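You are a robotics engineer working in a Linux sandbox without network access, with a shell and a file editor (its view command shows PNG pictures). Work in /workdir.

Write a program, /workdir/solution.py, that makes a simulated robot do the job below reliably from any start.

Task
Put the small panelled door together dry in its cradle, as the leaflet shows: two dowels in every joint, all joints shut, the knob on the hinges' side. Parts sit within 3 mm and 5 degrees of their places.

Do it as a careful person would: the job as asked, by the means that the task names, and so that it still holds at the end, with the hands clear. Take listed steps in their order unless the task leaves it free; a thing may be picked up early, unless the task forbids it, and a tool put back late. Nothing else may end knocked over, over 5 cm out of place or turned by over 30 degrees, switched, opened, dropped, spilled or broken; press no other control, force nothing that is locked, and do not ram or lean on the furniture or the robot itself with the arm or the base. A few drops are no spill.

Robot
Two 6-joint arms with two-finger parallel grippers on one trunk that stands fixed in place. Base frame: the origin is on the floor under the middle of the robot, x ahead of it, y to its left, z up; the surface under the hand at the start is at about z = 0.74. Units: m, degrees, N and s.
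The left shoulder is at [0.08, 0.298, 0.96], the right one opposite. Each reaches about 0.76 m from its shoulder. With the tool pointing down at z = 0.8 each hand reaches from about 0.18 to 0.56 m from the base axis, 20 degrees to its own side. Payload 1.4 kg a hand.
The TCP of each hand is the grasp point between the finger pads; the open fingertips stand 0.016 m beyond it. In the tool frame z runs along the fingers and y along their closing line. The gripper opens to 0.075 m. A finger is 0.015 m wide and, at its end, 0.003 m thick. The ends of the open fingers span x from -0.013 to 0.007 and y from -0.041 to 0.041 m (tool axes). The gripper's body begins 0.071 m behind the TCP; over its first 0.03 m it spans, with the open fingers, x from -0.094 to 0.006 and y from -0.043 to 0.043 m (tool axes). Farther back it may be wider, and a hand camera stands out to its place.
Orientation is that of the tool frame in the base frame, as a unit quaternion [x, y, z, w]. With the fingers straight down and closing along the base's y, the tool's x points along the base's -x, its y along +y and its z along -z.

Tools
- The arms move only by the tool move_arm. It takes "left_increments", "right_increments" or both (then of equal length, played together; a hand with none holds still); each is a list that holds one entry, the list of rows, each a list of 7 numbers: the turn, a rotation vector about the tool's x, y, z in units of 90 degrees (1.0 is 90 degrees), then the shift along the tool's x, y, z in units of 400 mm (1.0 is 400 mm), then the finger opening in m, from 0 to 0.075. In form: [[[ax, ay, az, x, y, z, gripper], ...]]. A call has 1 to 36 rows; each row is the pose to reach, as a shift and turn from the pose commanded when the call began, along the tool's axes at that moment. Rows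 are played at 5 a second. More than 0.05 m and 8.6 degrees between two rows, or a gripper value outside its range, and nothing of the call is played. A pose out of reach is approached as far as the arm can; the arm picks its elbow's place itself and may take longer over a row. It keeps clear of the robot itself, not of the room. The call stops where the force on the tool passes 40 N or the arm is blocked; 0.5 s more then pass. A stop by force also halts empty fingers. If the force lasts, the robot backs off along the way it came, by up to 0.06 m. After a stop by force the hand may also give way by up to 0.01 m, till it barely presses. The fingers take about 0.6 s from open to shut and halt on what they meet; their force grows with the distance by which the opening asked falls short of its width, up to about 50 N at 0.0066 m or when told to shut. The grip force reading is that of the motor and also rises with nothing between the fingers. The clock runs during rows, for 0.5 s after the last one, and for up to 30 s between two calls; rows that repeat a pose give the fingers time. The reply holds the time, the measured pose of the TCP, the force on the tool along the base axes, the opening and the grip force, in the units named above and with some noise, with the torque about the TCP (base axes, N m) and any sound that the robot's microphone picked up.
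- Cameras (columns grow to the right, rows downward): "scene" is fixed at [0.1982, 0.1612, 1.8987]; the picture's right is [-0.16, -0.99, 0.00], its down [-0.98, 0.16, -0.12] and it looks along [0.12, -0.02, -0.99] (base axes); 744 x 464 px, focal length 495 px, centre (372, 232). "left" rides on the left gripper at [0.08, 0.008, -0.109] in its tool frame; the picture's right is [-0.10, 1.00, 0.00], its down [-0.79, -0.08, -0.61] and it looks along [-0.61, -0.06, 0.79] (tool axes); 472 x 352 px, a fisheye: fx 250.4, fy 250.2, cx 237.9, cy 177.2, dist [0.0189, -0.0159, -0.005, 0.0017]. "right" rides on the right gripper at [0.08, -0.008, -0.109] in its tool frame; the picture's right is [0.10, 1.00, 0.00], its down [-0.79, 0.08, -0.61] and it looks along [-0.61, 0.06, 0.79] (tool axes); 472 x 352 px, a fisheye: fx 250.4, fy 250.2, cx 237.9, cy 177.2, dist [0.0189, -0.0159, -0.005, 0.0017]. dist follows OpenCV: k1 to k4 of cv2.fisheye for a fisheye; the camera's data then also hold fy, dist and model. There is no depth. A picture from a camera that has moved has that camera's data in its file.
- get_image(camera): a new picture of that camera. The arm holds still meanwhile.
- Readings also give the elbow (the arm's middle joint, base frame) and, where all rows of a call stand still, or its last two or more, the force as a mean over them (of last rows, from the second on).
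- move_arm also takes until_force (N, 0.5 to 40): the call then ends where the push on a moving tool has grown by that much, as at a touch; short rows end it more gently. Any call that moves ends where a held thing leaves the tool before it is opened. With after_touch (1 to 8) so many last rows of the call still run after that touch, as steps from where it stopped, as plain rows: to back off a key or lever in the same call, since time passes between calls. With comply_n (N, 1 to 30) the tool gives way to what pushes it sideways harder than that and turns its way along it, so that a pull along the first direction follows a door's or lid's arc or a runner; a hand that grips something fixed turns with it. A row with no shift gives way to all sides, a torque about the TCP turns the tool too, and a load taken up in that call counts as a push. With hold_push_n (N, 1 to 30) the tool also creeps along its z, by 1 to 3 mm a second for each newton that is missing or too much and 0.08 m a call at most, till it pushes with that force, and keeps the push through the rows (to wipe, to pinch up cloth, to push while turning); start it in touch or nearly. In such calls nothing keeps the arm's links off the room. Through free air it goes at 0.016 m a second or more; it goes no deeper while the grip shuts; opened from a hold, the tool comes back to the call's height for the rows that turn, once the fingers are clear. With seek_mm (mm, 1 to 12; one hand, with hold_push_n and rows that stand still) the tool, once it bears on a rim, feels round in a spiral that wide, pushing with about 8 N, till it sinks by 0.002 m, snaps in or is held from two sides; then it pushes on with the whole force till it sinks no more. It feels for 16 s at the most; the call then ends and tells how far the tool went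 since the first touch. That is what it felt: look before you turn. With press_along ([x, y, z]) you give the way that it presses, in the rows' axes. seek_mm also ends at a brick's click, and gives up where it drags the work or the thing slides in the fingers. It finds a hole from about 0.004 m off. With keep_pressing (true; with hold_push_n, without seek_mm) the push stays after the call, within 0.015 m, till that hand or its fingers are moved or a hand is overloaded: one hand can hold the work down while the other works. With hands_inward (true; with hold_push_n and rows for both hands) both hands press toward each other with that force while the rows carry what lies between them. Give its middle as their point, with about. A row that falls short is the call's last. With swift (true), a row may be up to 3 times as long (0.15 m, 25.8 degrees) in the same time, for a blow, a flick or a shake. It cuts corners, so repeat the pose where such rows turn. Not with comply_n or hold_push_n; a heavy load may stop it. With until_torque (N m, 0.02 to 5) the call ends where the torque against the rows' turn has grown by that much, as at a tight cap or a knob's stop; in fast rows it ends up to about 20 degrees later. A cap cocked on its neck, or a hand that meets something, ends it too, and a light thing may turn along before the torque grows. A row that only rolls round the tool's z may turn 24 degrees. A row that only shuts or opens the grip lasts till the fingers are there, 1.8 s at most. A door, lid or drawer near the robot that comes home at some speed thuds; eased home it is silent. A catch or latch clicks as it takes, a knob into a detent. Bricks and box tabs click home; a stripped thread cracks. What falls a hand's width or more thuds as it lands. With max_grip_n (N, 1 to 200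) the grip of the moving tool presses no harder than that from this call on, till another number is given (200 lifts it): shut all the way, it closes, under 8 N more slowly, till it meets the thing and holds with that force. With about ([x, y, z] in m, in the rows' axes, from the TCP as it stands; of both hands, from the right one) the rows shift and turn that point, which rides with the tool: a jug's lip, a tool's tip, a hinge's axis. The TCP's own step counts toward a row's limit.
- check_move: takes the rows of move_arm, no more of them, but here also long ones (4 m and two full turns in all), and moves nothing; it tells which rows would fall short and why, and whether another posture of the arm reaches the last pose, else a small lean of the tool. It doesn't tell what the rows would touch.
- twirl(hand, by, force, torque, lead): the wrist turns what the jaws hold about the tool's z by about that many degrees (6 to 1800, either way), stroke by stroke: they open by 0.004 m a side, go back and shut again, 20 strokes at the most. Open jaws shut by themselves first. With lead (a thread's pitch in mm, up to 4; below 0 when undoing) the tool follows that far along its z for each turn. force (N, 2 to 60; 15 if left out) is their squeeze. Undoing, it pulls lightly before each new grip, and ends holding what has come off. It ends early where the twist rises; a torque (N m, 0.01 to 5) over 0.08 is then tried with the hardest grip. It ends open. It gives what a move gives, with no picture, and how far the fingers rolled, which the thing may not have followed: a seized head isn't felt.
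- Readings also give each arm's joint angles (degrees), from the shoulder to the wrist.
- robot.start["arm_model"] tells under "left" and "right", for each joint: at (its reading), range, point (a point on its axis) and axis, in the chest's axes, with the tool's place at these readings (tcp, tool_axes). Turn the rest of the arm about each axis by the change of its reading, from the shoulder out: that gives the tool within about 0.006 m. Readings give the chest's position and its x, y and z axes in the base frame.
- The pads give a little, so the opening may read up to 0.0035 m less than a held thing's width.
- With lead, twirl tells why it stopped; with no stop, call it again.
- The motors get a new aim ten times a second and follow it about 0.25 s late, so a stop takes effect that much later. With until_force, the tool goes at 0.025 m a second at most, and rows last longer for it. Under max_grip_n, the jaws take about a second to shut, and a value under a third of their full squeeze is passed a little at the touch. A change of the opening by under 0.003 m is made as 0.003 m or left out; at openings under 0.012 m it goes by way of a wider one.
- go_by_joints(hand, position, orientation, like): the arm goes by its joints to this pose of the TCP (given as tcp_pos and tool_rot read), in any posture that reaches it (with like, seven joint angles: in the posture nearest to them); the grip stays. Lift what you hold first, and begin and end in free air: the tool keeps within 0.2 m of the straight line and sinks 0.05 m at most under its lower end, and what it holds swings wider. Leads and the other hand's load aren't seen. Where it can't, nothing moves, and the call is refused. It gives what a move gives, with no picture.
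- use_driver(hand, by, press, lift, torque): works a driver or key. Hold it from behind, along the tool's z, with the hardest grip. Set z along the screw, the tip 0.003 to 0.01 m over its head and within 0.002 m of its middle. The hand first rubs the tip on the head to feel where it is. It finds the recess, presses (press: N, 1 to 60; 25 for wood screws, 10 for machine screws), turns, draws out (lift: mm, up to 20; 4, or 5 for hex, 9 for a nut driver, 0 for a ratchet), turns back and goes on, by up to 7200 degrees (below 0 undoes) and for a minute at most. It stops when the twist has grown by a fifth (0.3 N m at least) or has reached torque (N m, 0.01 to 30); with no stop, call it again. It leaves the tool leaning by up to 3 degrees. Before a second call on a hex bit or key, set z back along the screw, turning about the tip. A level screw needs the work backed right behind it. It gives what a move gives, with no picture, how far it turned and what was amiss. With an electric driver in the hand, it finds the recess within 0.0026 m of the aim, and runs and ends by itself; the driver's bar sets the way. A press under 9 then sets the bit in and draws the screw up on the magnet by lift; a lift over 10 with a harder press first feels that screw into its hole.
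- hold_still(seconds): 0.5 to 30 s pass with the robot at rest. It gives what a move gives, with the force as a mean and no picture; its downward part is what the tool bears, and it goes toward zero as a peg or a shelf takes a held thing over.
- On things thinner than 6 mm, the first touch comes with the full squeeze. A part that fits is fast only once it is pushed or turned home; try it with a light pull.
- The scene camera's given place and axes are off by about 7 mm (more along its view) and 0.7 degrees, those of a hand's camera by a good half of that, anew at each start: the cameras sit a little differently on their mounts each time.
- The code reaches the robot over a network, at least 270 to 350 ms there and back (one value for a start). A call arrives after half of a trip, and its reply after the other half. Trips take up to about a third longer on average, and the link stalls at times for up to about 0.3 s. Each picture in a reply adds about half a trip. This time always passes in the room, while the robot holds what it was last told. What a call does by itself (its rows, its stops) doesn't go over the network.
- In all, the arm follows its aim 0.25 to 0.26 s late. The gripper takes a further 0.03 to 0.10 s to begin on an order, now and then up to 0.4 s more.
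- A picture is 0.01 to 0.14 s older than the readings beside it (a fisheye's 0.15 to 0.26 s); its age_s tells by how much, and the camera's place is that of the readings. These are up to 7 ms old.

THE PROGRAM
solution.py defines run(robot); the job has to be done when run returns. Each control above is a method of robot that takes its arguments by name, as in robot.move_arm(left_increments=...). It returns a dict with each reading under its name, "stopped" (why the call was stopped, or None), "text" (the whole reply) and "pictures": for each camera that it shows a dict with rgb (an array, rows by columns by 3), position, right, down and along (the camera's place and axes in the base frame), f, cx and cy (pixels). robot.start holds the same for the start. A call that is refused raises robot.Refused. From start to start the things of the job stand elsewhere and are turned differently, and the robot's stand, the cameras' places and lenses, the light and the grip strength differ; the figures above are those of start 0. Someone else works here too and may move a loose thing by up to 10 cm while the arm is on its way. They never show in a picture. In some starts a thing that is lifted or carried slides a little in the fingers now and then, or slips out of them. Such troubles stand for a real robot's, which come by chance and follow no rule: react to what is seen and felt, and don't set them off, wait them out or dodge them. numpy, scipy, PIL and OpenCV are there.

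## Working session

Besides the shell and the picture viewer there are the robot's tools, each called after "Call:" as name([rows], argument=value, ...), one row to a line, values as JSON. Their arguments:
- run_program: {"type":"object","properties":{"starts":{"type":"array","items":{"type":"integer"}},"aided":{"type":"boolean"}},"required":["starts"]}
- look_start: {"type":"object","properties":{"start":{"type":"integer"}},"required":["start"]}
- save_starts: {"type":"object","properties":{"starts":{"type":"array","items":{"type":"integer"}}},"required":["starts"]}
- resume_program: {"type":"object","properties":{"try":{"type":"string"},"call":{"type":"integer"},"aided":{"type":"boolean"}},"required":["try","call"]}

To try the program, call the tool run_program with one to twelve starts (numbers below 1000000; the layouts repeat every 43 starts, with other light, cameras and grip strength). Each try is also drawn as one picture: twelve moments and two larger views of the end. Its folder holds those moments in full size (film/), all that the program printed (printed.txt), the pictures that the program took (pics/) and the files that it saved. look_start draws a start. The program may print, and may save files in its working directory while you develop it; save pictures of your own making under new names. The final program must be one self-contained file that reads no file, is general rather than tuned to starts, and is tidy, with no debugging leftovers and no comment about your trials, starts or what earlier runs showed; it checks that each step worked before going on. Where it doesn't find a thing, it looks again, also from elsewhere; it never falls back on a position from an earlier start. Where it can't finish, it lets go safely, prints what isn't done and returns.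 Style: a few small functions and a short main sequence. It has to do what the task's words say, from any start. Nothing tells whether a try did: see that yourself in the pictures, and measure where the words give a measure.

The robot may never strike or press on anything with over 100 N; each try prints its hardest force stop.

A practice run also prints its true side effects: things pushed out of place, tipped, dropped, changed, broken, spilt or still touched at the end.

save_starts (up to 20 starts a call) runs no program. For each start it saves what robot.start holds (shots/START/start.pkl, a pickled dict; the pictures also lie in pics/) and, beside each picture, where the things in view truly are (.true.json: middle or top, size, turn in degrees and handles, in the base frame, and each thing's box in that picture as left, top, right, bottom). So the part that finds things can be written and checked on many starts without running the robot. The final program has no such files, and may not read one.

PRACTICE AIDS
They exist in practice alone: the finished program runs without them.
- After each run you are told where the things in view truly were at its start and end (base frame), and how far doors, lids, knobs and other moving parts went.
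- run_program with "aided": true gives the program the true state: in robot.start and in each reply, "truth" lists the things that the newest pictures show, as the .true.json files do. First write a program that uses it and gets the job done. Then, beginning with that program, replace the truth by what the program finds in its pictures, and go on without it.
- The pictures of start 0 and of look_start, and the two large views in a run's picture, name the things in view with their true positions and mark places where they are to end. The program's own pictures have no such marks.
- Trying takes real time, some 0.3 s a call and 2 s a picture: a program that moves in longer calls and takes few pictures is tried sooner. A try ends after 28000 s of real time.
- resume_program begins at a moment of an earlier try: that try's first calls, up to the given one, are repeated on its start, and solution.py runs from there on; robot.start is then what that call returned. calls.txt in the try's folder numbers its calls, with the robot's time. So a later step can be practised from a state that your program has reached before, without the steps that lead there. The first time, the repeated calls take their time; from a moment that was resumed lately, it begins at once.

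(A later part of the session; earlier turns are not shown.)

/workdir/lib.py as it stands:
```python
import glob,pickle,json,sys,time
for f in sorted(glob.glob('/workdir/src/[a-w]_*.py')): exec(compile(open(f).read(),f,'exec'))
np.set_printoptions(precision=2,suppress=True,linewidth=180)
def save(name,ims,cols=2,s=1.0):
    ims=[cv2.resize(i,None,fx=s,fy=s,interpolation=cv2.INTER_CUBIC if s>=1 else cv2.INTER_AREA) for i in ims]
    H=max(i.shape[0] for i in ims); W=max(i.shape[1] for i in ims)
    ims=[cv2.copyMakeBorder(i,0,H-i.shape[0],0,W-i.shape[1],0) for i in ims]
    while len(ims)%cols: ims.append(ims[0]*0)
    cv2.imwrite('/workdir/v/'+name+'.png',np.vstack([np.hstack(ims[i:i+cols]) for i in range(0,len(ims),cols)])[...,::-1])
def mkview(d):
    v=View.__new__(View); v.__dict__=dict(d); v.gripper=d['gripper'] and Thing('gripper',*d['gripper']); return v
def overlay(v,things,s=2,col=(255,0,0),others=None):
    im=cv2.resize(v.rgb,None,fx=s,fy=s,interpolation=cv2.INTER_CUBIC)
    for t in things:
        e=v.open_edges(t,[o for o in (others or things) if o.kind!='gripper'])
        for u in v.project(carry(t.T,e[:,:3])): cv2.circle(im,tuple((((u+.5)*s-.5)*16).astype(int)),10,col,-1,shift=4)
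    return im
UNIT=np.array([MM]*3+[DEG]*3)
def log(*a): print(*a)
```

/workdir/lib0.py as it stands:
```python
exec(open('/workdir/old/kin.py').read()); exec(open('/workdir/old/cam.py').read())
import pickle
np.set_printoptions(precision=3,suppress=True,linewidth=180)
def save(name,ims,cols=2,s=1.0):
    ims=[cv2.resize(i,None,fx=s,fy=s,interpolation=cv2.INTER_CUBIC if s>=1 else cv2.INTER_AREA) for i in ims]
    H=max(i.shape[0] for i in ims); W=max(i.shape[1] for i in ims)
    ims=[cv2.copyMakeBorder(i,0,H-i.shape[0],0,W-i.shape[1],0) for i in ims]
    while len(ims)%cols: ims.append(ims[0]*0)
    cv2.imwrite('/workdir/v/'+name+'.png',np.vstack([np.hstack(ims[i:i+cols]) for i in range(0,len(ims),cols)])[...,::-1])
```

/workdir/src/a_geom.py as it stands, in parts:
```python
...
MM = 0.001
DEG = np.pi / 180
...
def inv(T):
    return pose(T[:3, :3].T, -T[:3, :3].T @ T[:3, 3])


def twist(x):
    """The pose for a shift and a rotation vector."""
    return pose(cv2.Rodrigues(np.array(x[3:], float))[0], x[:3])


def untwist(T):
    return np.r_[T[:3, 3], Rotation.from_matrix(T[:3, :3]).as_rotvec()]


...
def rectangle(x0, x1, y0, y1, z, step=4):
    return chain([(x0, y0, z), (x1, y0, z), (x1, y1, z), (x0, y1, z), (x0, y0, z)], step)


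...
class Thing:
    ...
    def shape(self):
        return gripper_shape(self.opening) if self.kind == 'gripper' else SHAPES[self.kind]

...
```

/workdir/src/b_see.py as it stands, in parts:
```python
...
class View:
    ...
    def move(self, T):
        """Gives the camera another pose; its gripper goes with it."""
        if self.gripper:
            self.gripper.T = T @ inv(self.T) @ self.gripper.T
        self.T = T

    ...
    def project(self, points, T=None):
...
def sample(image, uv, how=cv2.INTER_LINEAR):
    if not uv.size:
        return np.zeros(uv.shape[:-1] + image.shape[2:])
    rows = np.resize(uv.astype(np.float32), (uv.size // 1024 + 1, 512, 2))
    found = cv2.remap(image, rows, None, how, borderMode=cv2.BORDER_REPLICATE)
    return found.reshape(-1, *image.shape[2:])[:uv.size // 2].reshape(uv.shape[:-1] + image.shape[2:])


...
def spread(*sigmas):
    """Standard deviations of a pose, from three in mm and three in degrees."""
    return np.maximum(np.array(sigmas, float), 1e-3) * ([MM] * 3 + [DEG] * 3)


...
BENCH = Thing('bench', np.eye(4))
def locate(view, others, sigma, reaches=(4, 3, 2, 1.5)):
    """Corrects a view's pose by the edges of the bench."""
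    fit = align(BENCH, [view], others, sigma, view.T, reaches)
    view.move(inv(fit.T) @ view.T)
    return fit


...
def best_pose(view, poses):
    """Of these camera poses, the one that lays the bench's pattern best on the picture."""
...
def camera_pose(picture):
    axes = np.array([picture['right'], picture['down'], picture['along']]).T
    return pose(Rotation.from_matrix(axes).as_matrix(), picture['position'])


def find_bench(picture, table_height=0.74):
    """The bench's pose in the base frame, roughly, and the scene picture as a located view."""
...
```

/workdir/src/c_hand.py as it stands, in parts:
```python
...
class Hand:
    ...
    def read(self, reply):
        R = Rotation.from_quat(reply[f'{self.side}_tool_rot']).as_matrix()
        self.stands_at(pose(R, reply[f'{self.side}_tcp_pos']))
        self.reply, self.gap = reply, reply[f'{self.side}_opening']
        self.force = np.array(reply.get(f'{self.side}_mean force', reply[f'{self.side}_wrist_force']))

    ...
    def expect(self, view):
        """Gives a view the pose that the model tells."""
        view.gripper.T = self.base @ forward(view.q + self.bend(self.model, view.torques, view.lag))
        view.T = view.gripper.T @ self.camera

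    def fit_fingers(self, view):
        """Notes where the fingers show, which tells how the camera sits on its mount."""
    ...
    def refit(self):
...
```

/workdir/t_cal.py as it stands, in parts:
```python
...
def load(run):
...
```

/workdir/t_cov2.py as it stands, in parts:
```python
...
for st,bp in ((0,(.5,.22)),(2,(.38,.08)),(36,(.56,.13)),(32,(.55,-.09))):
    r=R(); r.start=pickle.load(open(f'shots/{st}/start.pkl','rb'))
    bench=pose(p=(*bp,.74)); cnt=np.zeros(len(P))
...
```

View /workdir/v/m.png

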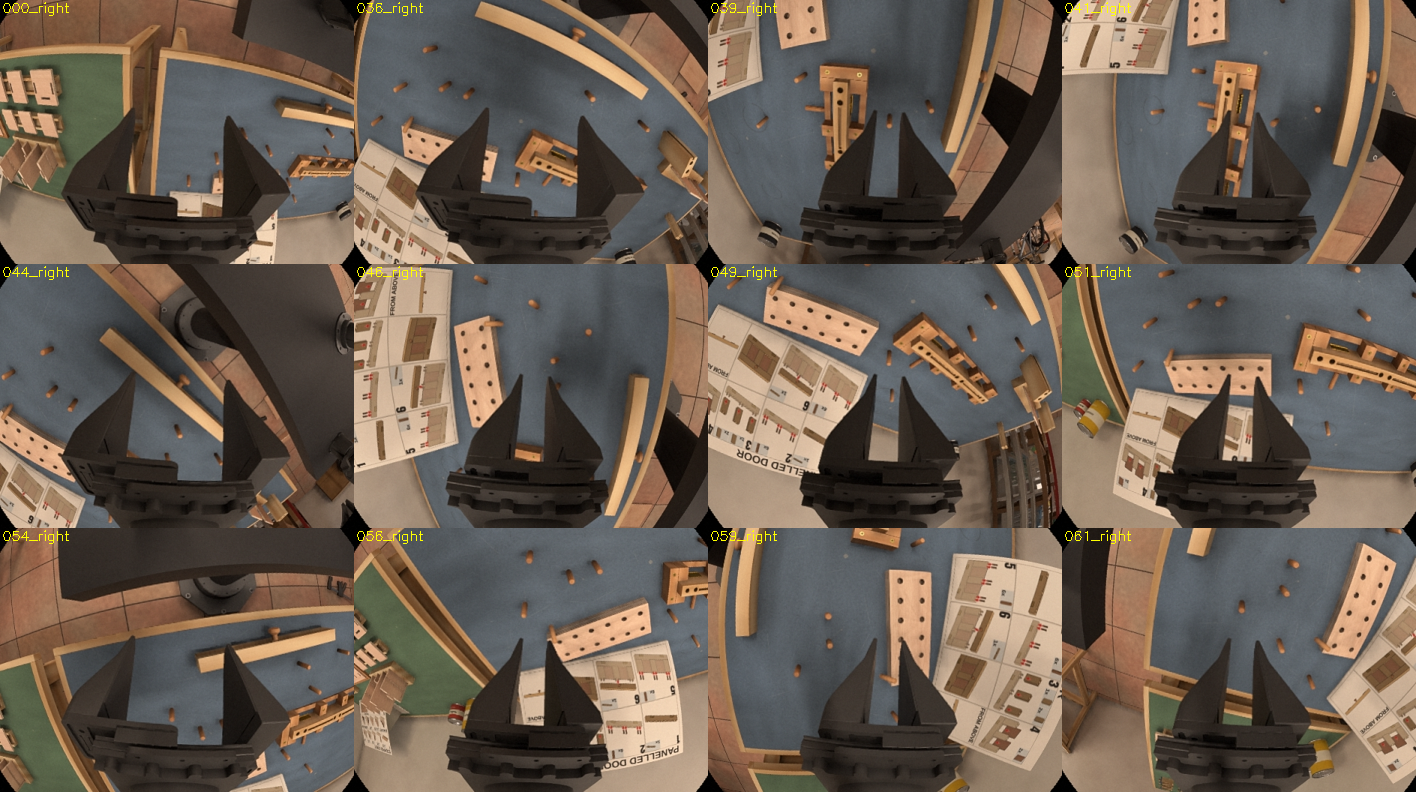

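```bash
cd /workdir; export OMP_NUM_THREADS=1; cat > t1.py <<'E'
from t_cal import *
hands,views,scene,bench=load('019_start18')
ims=[overlay(scene,[BENCH],2)[100:700,300:1300]]
save('m',ims,1)
h=hands['right']
for v in views['right']:
    h.fit_fingers(v)
    if len(h.finger_fits)==1: h.refit()
h.refit()
for v in views['right']:
    h.expect(v); doubt=8
    turns = product(*[np.arange(-doubt, doubt + 0.01, 0.7) * DEG] * 3)
    T0=v.T
    v.move(best_pose(v, [v.T @ twist([0, 0, 0, *turn]) for turn in turns]))
    fit = locate(v, [], spread(*[2.5 * doubt] * 3, *[0.5 * doubt] * 3), (3 + doubt, 2 + doubt, 4, 3, 2, 1.5))
    print(round(fit.support,2),fit.samples,untwist(inv(T0)@v.T)/UNIT)
save('m2',[overlay(views['right'][k],[BENCH],2) for k in (5,6,7,9)],2,.75)
E
python3 t1.py
```

```text
0.21 376 [ 1.24 -2.   -5.95  2.01  2.27  6.59]
0.8 364 [-2.48  3.9  -2.22  0.47 -0.17 -2.72]
0.74 355 [-1.8   3.49 -0.77  0.42 -0.49 -2.45]
0.41 151 [ 27.57 -75.92  43.02  -7.98  -3.26   0.24]
0.24 208 [  2.38   7.99 -11.78   1.14   6.95   9.09]
0.23 741 [14.03 -5.67 -9.67  1.67 -2.13  6.33]
0.22 571 [-11.72  -8.41  -2.89   5.25   0.41   7.21]
0.34 373 [33.29  0.68 -4.49 -1.13  3.28 -3.49]
0.3 331 [-12.72 -14.24  -5.28   5.22  -0.92   3.36]
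0.17 230 [ -3.92 -32.56   1.92  -5.9   -5.42  -6.56]
0.32 223 [-23.76  22.9    2.66   8.45  -5.66   0.29]
```

View /workdir/v/m2.png

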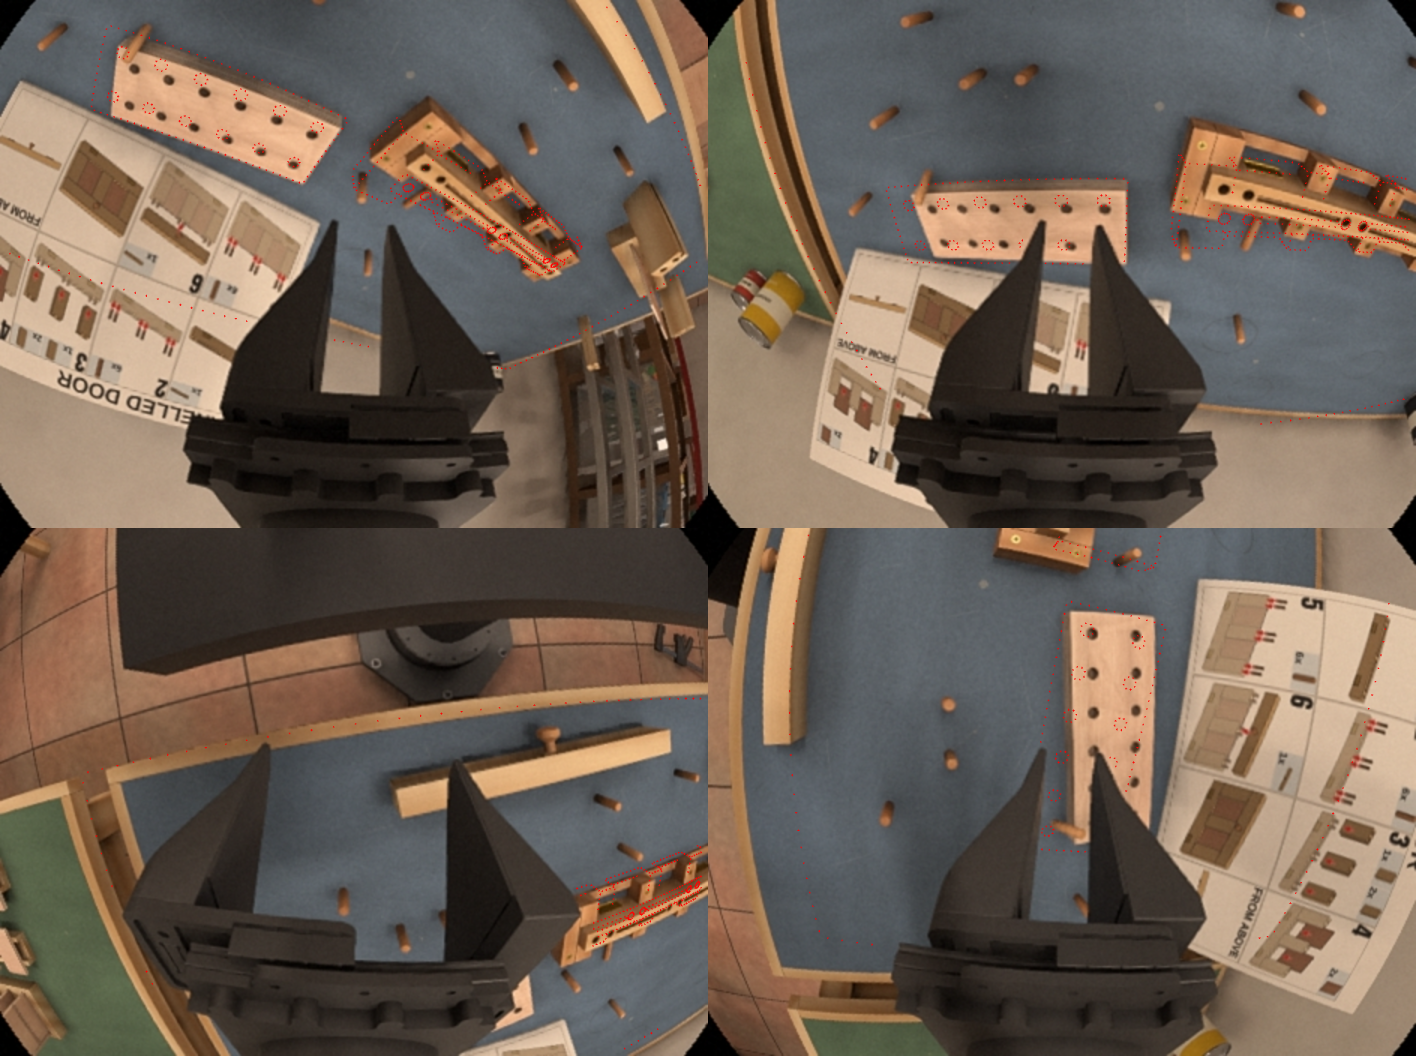

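View /workdir/v/m.png

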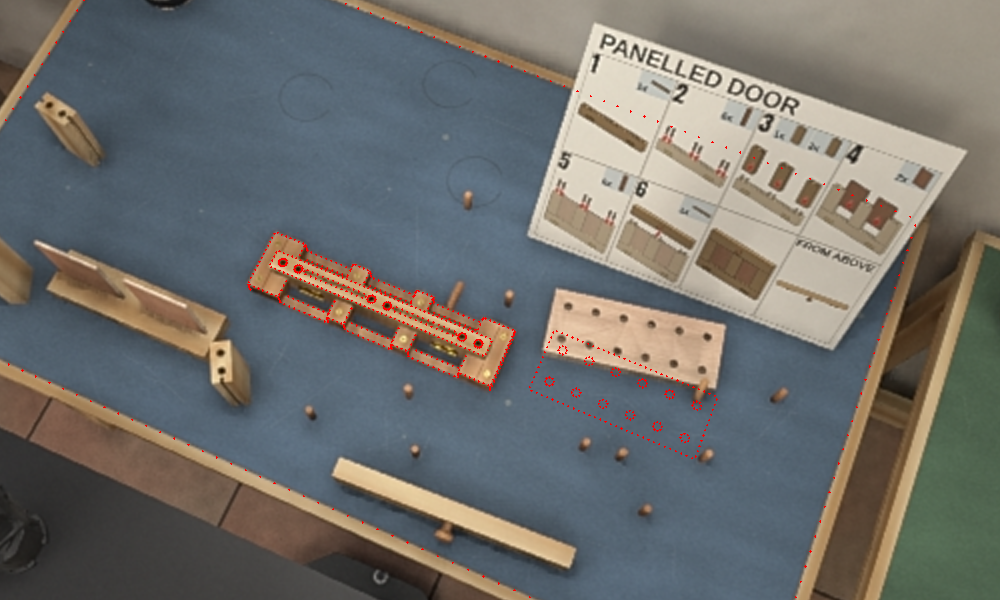

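```bash
cd /workdir; export OMP_NUM_THREADS=1; cat > t1.py <<'E'
from lib import *
ims=[]
for st in list(range(43)):
    S=pickle.load(open(f'shots/{st}/start.pkl','rb'))
    try:
        b,v=find_bench(S['pictures']['scene'])
    except Trouble as e:
        print(st,e); continue
    xs,ys=np.meshgrid(np.arange(150,-100,-2)*MM,np.arange(-150,-520,-2)*MM,indexing='ij')
    P=np.stack([xs,ys,0*xs+.022],-1)
    im=sample(v.rgb,v.project(P)).copy()
    cv2.rectangle(im,(int((215.5-150)/2),int((150-63.2)/2)),(int((435.3-150)/2),int((150+23)/2)),(255,0,0),1)
    cv2.putText(im,str(st),(2,12),0,.45,(255,255,0),1)
    ims.append(im)
save('m',ims,8,1)
E
python3 t1.py; python3 -c "
import json
for t in json.load(open('/workdir/shots/18/pics/000_scene.true.json'))['things']: print(t['name'],t.get('centre'),t.get('size'))"
```

```text
15 the cradle is not to be seen
24 the cradle is not to be seen
29 the cradle is not to be seen
35 the cradle is not to be seen
knob stile [0.28, -0.121, 0.762] [0.3, 0.046, 0.045]
end rail [0.334, 0.194, 0.795] [0.05, 0.024, 0.11]
twin-grooved rail [0.548, 0.543, 0.795] [0.05, 0.024, 0.11]
end rail [0.341, 0.523, 0.795] [0.05, 0.024, 0.11]
plywood door panel [0.375, 0.42, 0.806] [0.086, 0.005, 0.12]
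plywood door panel [0.375, 0.3, 0.806] [0.086, 0.005, 0.12]
fluted dowel [0.434, -0.235, 0.76] [0.01, 0.01, 0.04]
fluted dowel [0.409, -0.009, 0.76] [0.01, 0.01, 0.04]
fluted dowel [0.441, -0.281, 0.76] [0.01, 0.01, 0.04]
fluted dowel [0.681, 0.027, 0.76] [0.01, 0.01, 0.04]
fluted dowel [0.555, -0.009, 0.745] [0.01, 0.01, 0.04]
fluted dowel [0.388, -0.331, 0.76] [0.01, 0.01, 0.04]
fluted dowel [0.557, -0.343, 0.76] [0.01, 0.01, 0.04]
fluted dowel [0.343, -0.048, 0.76] [0.01, 0.01, 0.04]
fluted dowel [0.335, 0.091, 0.76] [0.01, 0.01, 0.04]
fluted dowel [0.59, -0.434, 0.76] [0.01, 0.01, 0.04]
```

View /workdir/v/m.png

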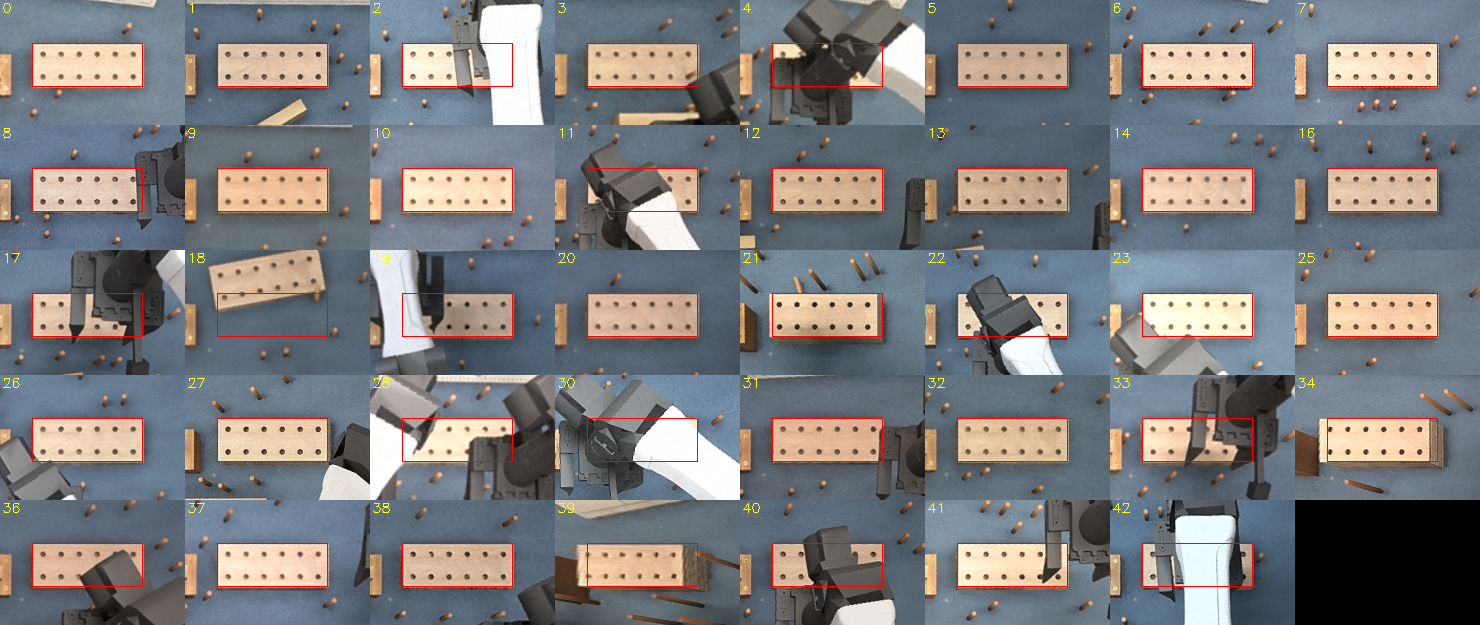

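```bash
cd /workdir; export OMP_NUM_THREADS=1; python3 - <<'E'
from lib import *
ims=[]
for st in (39,34,21,15,24,29):
    S=pickle.load(open(f'shots/{st}/start.pkl','rb')); p=S['pictures']['scene']
    im=p['rgb'].copy(); cv2.putText(im,str(st),(2,22),0,.8,(255,255,0),2); ims.append(im)
save('m',ims,2,.85)
for st in list(range(45))+[86]:
    p=pickle.load(open(f'shots/{st}/start.pkl','rb'))['pictures']['scene']
    print(st,np.array(p['position']),round(p['f']),p['rgb'].shape[:2],end='; ')
E
```

```text
0 [0.2  0.16 1.9 ] 495 (464, 744); 1 [ 0.16 -0.12  1.89] 504 (464, 744); 2 [ 0.06 -0.2   1.87] 541 (464, 744); 3 [0.23 0.24 1.82] 415 (464, 744); 4 [-0.07  0.44  2.13] 621 (464, 744); 5 [ 0.19 -0.12  1.85] 571 (464, 744); 6 [0.04 0.26 1.85] 465 (464, 744); 7 [-0.03 -0.05  2.16] 637 (464, 744); 8 [ 0.12 -0.02  1.87] 505 (464, 744); 9 [0.06 0.14 2.27] 637 (464, 744); 10 [-0.1   0.22  2.16] 637 (464, 744); 11 [0.03 0.06 2.19] 637 (464, 744); 12 [0.13 0.18 1.95] 620 (464, 744); 13 [0.17 0.26 1.86] 402 (464, 744); 14 [ 0.17 -0.19  1.88] 466 (464, 744); 15 [ 0.1  -0.86  1.11] 637 (464, 744); 16 [-0.04 -0.24  2.13] 637 (464, 744); 17 [0.01 0.11 1.85] 637 (464, 744); 18 [ 0.15 -0.17  1.89] 471 (464, 744); 19 [-0.08 -0.39  2.16] 637 (464, 744); 20 [-0.14  0.39  2.23] 637 (464, 744); 21 [-0.09 -0.72  1.39] 558 (464, 744); 22 [ 0.03 -0.14  2.25] 637 (464, 744); 23 [0.2  0.02 1.87] 513 (464, 744); 24 [ 0.07 -1.53  1.54] 637 (464, 744); 25 [0.1  0.14 1.89] 554 (464, 744); 26 [ 0.09 -0.16  2.24] 637 (464, 744); 27 [ 0.17 -0.48  1.72] 637 (464, 744); 28 [0.07 0.35 1.87] 490 (464, 744); 29 [0.11 0.19 1.9 ] 380 (464, 744); 30 [0.08 0.15 1.92] 584 (464, 744); 31 [ 0.12 -0.03  1.9 ] 541 (464, 744); 32 [ 0.24 -0.    1.92] 492 (464, 744); 33 [0.01 0.19 1.84] 477 (464, 744); 34 [ 0.13 -0.87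  1.15] 592 (464, 744); 35 [-0.25 -1.13  1.48] 637 (464, 744); 36 [0.24 0.17 1.87] 558 (464, 744); 37 [0.03 0.21 1.84] 482 (464, 744); 38 [0.25 0.3  1.84] 436 (464, 744); 39 [ 0.19 -1.34  1.14] 637 (464, 744); 40 [ 0.13 -0.01  1.92] 594 (464, 744); 41 [0.01 0.11 1.91] 637 (464, 744); 42 [ 0.11 -0.28  1.82] 472 (464, 744); 43 [0.19 0.04 1.89] 378 (464, 744); 44 [ 0.17 -0.07  1.9 ] 395 (464, 744); 86 [0.18 0.28 1.89] 375 (464, 744); 
```

View /workdir/v/m.png

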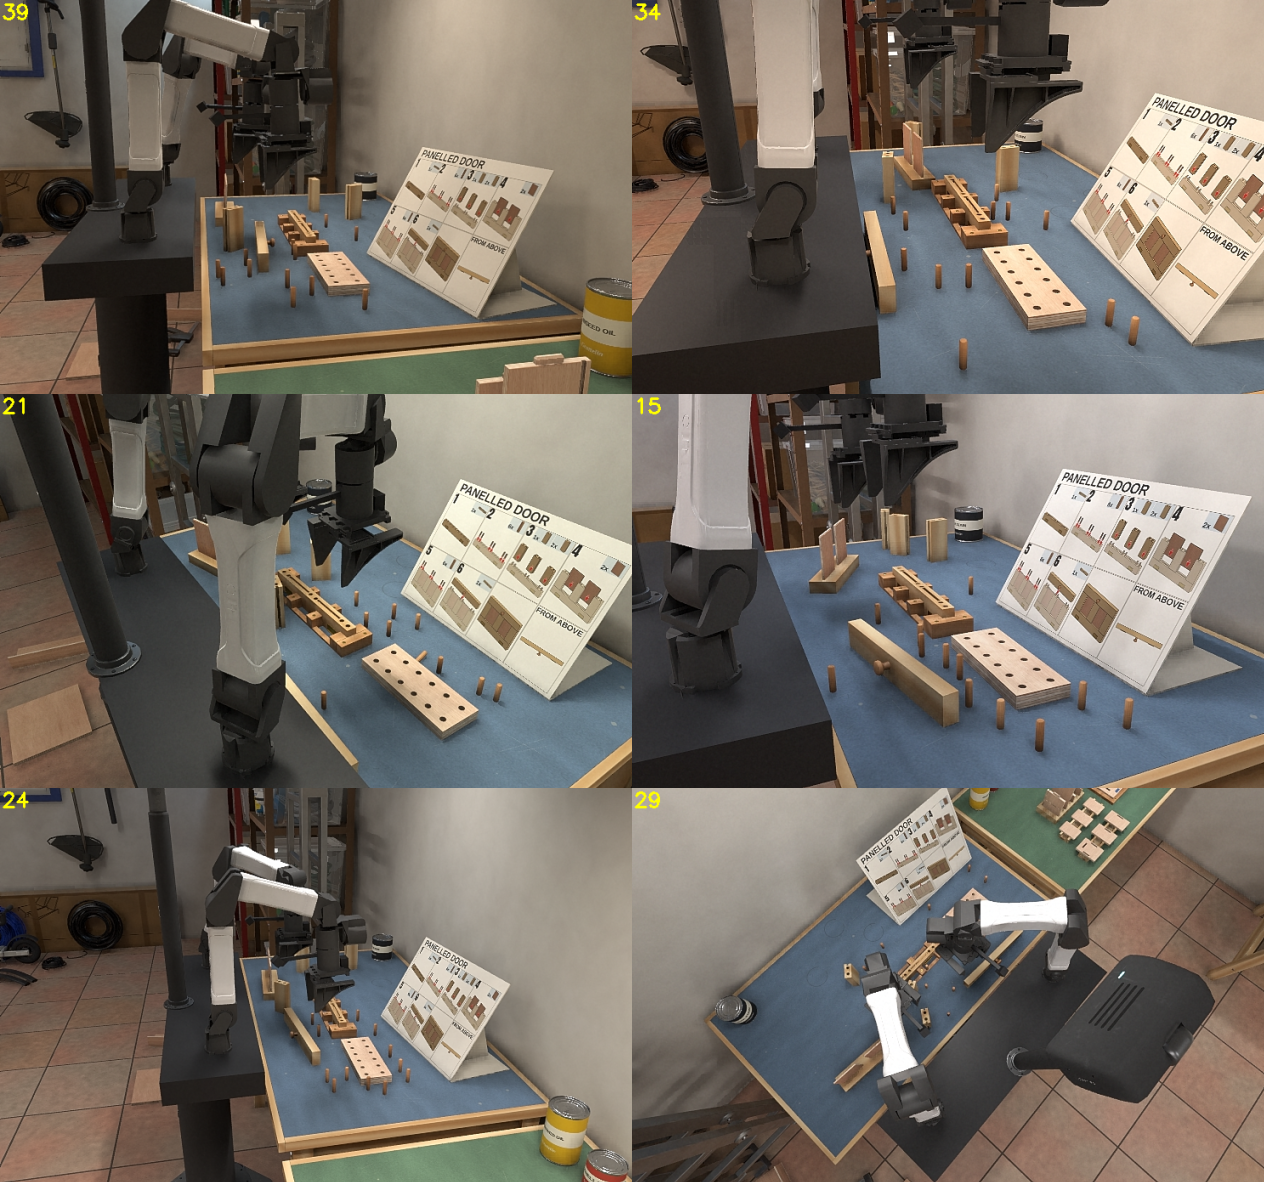

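```bash
cd /workdir; export OMP_NUM_THREADS=1
python3 - <<'E'
from lib import *
print(open('findcr.py').read()[-600:])
B=pickle.load(open('benches.pkl','rb')); print(type(B)); 
try:
    for k,v in B.items(): print(k,np.round(v,3) if not isinstance(v,dict) else v,end='; ')
except Exception as e: print(B)
for st in (0,43,86,1,44):
    print(st,[(t['name'][:6],t['centre']) for t in json.load(open(f'shots/{st}/pics/000_scene.true.json'))['things'][:3]])
E
```

```text
max(),S.shape)
        if S[i,j]>best[0]: best=S[i,j],0.15+i*res,-0.35+j*res,a
    return best
if __name__=='__main__':
    st=[];hi=[];out=[]
    for s in range(43):
        c=Cam(pickle.load(open(f'shots/{s}/start.pkl','rb'))['pictures']['scene']); b=find(c); out.append(b)
        if b[0]>1.5:
            c.T=inv(pose(rz(b[3]),[b[1],b[2],0]))@c.T
            st.append(top_view(c,c.rgb,0.745,-0.4,-0.8,600,1000,0.0015)[::-1,::-1])
    print(' '.join('%d:(%.1f %.2f %.2f %.0f)'%(s,b[0],b[1],b[2],np.degrees(b[3])) for s,b in enumerate(out)))
    save('a',[np.median(st,0).astype(np.uint8)],1,1.4)

<class 'dict'>
0 [[ 1.    0.01 -0.    0.51]
 [-0.01  1.   -0.    0.22]
 [ 0.   -0.    1.    0.74]
 [ 0.    0.    0.    1.  ]]; 1 [[ 1.   -0.01 -0.    0.5 ]
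 [ 0.01  1.    0.    0.17]
 [ 0.    0.    1.    0.74]
 [ 0.    0.    0.    1.  ]]; 2 [[ 1.   -0.   -0.    0.38]
 [-0.    1.   -0.    0.08]
 [-0.   -0.    1.    0.74]
 [ 0.    0.    0.    1.  ]]; 3 [[1.   0.   0.   0.55]
 [0.   1.   0.   0.07]
 [0.   0.   1.   0.74]
 [0.   0.   0.   1.  ]]; 4 [[ 1.    0.02  0.    0.44]
 [-0.02  1.    0.    0.12]
 [ 0.    0.    1.    0.74]
 [ 0.    0.    0.    1.  ]]; 5 [[ 1.    0.   -0.    0.49]
 [ 0.    1.   -0.    0.18]
 [-0.   -0.    1.    0.74]
 [ 0.    0.    0.    1.  ]]; 6 [[ 1.    0.01 -0.    0.44]
 [-0.01  1.    0.    0.12]
 [ 0.    0.    1.    0.74]
 [ 0.    0.    0.    1.  ]]; 7 [[ 1.   -0.01  0.    0.48]
 [ 0.01  1.   -0.    0.08]
 [ 0.   -0.    1.    0.74]
 [ 0.    0.    0.    1.  ]]; 8 [[ 1.   -0.01 -0.    0.4 ]
 [ 0.01  1.    0.    0.13]
 [-0.    0.    1.    0.74]
 [ 0.    0.    0.    1.  ]]; 9 [[1.   0.   0.   0.55]
 [0.   1.   0.   0.17]
 [0.   0.   1.   0.74]
 [0.   0.   0.   1.  ]]; 10 [[ 1.   -0.01  0.    0.44]
 [ 0.01  1.   -0.    0.19]
 [-0.   -0.    1.    0.74]
 [ 0.    0.    0.    1.  ]]; 11 [[ 1.   -0.01  0.    0.5 ]
 [ 0.01  1.   -0.    0.07]
 [-0.   -0.    1.    0.74]
 [ 0.    0.    0.    1.  ]]; 12 [[ 1.    0.   -0.    0.44]
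 [ 0.    1.   -0.    0.11]
 [-0.   -0.    1.    0.74]
 [ 0.    0.    0.    1.  ]]; 13 [[ 1.    0.    0.    0.49]
 [ 0.    1.   -0.    0.06]
 [ 0.   -0.    1.    0.74]
 [ 0.    0.    0.    1.  ]]; 14 [[ 1.   -0.01 -0.    0.49]
 [ 0.01  1.    0.    0.07]
 [-0.    0.    1.    0.74]
 [ 0.    0.    0.    1.  ]]; 16 [[ 1.    0.01  0.    0.51]
 [-0.01  1.   -0.    0.15]
 [ 0.    0.    1.    0.74]
 [ 0.    0.    0.    1.  ]]; 17 [[ 1.   -0.    0.    0.41]
 [-0.    1.    0.    0.07]
 [ 0.    0.    1.    0.74]
 [ 0.    0.    0.    1.  ]]; 18 [[1.   0.   0.   0.5 ]
 [0.   1.   0.   0.07]
 [0.   0.   1.   0.74]
 [0.   0.   0.   1.  ]]; 19 [[ 1.   -0.   -0.    0.38]
 [-0.    1.    0.    0.02]
 [-0.    0.    1.    0.74]
 [ 0.    0.    0.    1.  ]]; 20 [[ 1.    0.   -0.    0.39]
 [ 0.    1.   -0.    0.1 ]
 [-0.   -0.    1.    0.74]
 [ 0.    0.    0.    1.  ]]; 21 [[ 1.    0.   -0.    0.39]
 [ 0.    1.   -0.    0.04]
 [-0.   -0.    1.    0.74]
 [ 0.    0.    0.    1.  ]]; 22 [[ 1.    0.01 -0.    0.49]
 [-0.01  1.   -0.    0.18]
 [-0.   -0.    1.    0.74]
 [ 0.    0.    0.    1.  ]]; 23 [[ 1.    0.01 -0.    0.51]
 [-0.01  1.   -0.    0.11]
 [ 0.   -0.    1.    0.74]
 [ 0.    0.    0.    1.  ]]; 25 [[ 1.   -0.    0.    0.45]
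 [-0.    1.   -0.    0.09]
 [ 0.   -0.    1.    0.74]
 [ 0.    0.    0.    1.  ]]; 26 [[ 1.    0.01  0.    0.55]
 [-0.01  1.   -0.    0.12]
 [ 0.   -0.    1.    0.74]
 [ 0.    0.    0.    1.  ]]; 27 [[ 1.    0.01 -0.    0.49]
 [-0.01  1.    0.    0.16]
 [ 0.   -0.    1.    0.74]
 [ 0.    0.    0.    1.  ]]; 28 [[ 1.   -0.02  0.    0.5 ]
 [ 0.02  1.    0.    0.18]
 [-0.    0.    1.    0.74]
 [ 0.    0.    0.    1.  ]]; 30 [[ 1.   -0.   -0.    0.39]
 [-0.    1.   -0.    0.17]
 [-0.   -0.    1.    0.74]
 [ 0.    0.    0.    1.  ]]; 31 [[ 1.    0.   -0.    0.45]
 [ 0.    1.   -0.    0.13]
 [-0.   -0.    1.    0.74]
 [ 0.    0.    0.    1.  ]]; 32 [[ 1.    0.01  0.    0.55]
 [-0.01  1.    0.   -0.09]
 [-0.    0.    1.    0.74]
 [ 0.    0.    0.    1.  ]]; 33 [[ 1.    0.01  0.    0.45]
 [-0.01  1.    0.    0.07]
 [ 0.    0.    1.    0.74]
 [ 0.    0.    0.    1.  ]]; 34 [[ 1.   -0.01 -0.    0.39]
 [ 0.01  1.   -0.    0.11]
 [-0.   -0.    1.    0.74]
 [ 0.    0.    0.    1.  ]]; 36 [[ 1.   -0.01  0.    0.56]
 [ 0.01  1.   -0.    0.13]
 [ 0.   -0.    1.    0.74]
 [ 0.    0.    0.    1.  ]]; 37 [[ 1.    0.    0.    0.4 ]
 [ 0.    1.   -0.    0.13]
 [ 0.   -0.    1.    0.74]
 [ 0.    0.    0.    1.  ]]; 38 [[ 1.    0.01  0.    0.55]
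 [-0.01  1.   -0.    0.12]
 [ 0.   -0.    1.    0.74]
 [ 0.    0.    0.    1.  ]]; 39 [[ 1.    0.01  0.    0.45]
 [-0.01  1.    0.    0.02]
 [ 0.    0.    1.    0.74]
 [ 0.    0.    0.    1.  ]]; 40 [[ 1.   -0.01  0.    0.49]
 [ 0.01  1.   -0.   -0.02]
 [ 0.   -0.    1.    0.74]
 [ 0.    0.    0.    1.  ]]; 41 [[ 1.   -0.01 -0.    0.41]
 [ 0.01  1.    0.    0.02]
 [-0.   -0.    1.    0.74]
 [ 0.    0.    0.    1.  ]]; 42 [[ 1.    0.   -0.    0.4 ]
 [ 0.    1.   -0.    0.01]
 [-0.   -0.    1.    0.74]
 [ 0.    0.    0.    1.  ]]; 0 [('knob s', [0.335, -0.048, 0.762]), ('end ra', [0.374, 0.313, 0.795]), ('twin-g', [0.335, 0.171, 0.795])]
43 [('knob s', [0.335, -0.048, 0.762]), ('end ra', [0.374, 0.313, 0.795]), ('twin-g', [0.335, 0.171, 0.795])]
86 [('knob s', [0.335, -0.048, 0.762]), ('end ra', [0.374, 0.313, 0.795]), ('twin-g', [0.335, 0.171, 0.795])]
1 [('knob s', [0.345, -0.091, 0.762]), ('end ra', [0.571, 0.354, 0.795]), ('twin-g', [0.639, 0.44, 0.795])]
44 [('knob s', [0.345, -0.091, 0.762]), ('end ra', [0.571, 0.354, 0.795]), ('twin-g', [0.639, 0.44, 0.795])]
```

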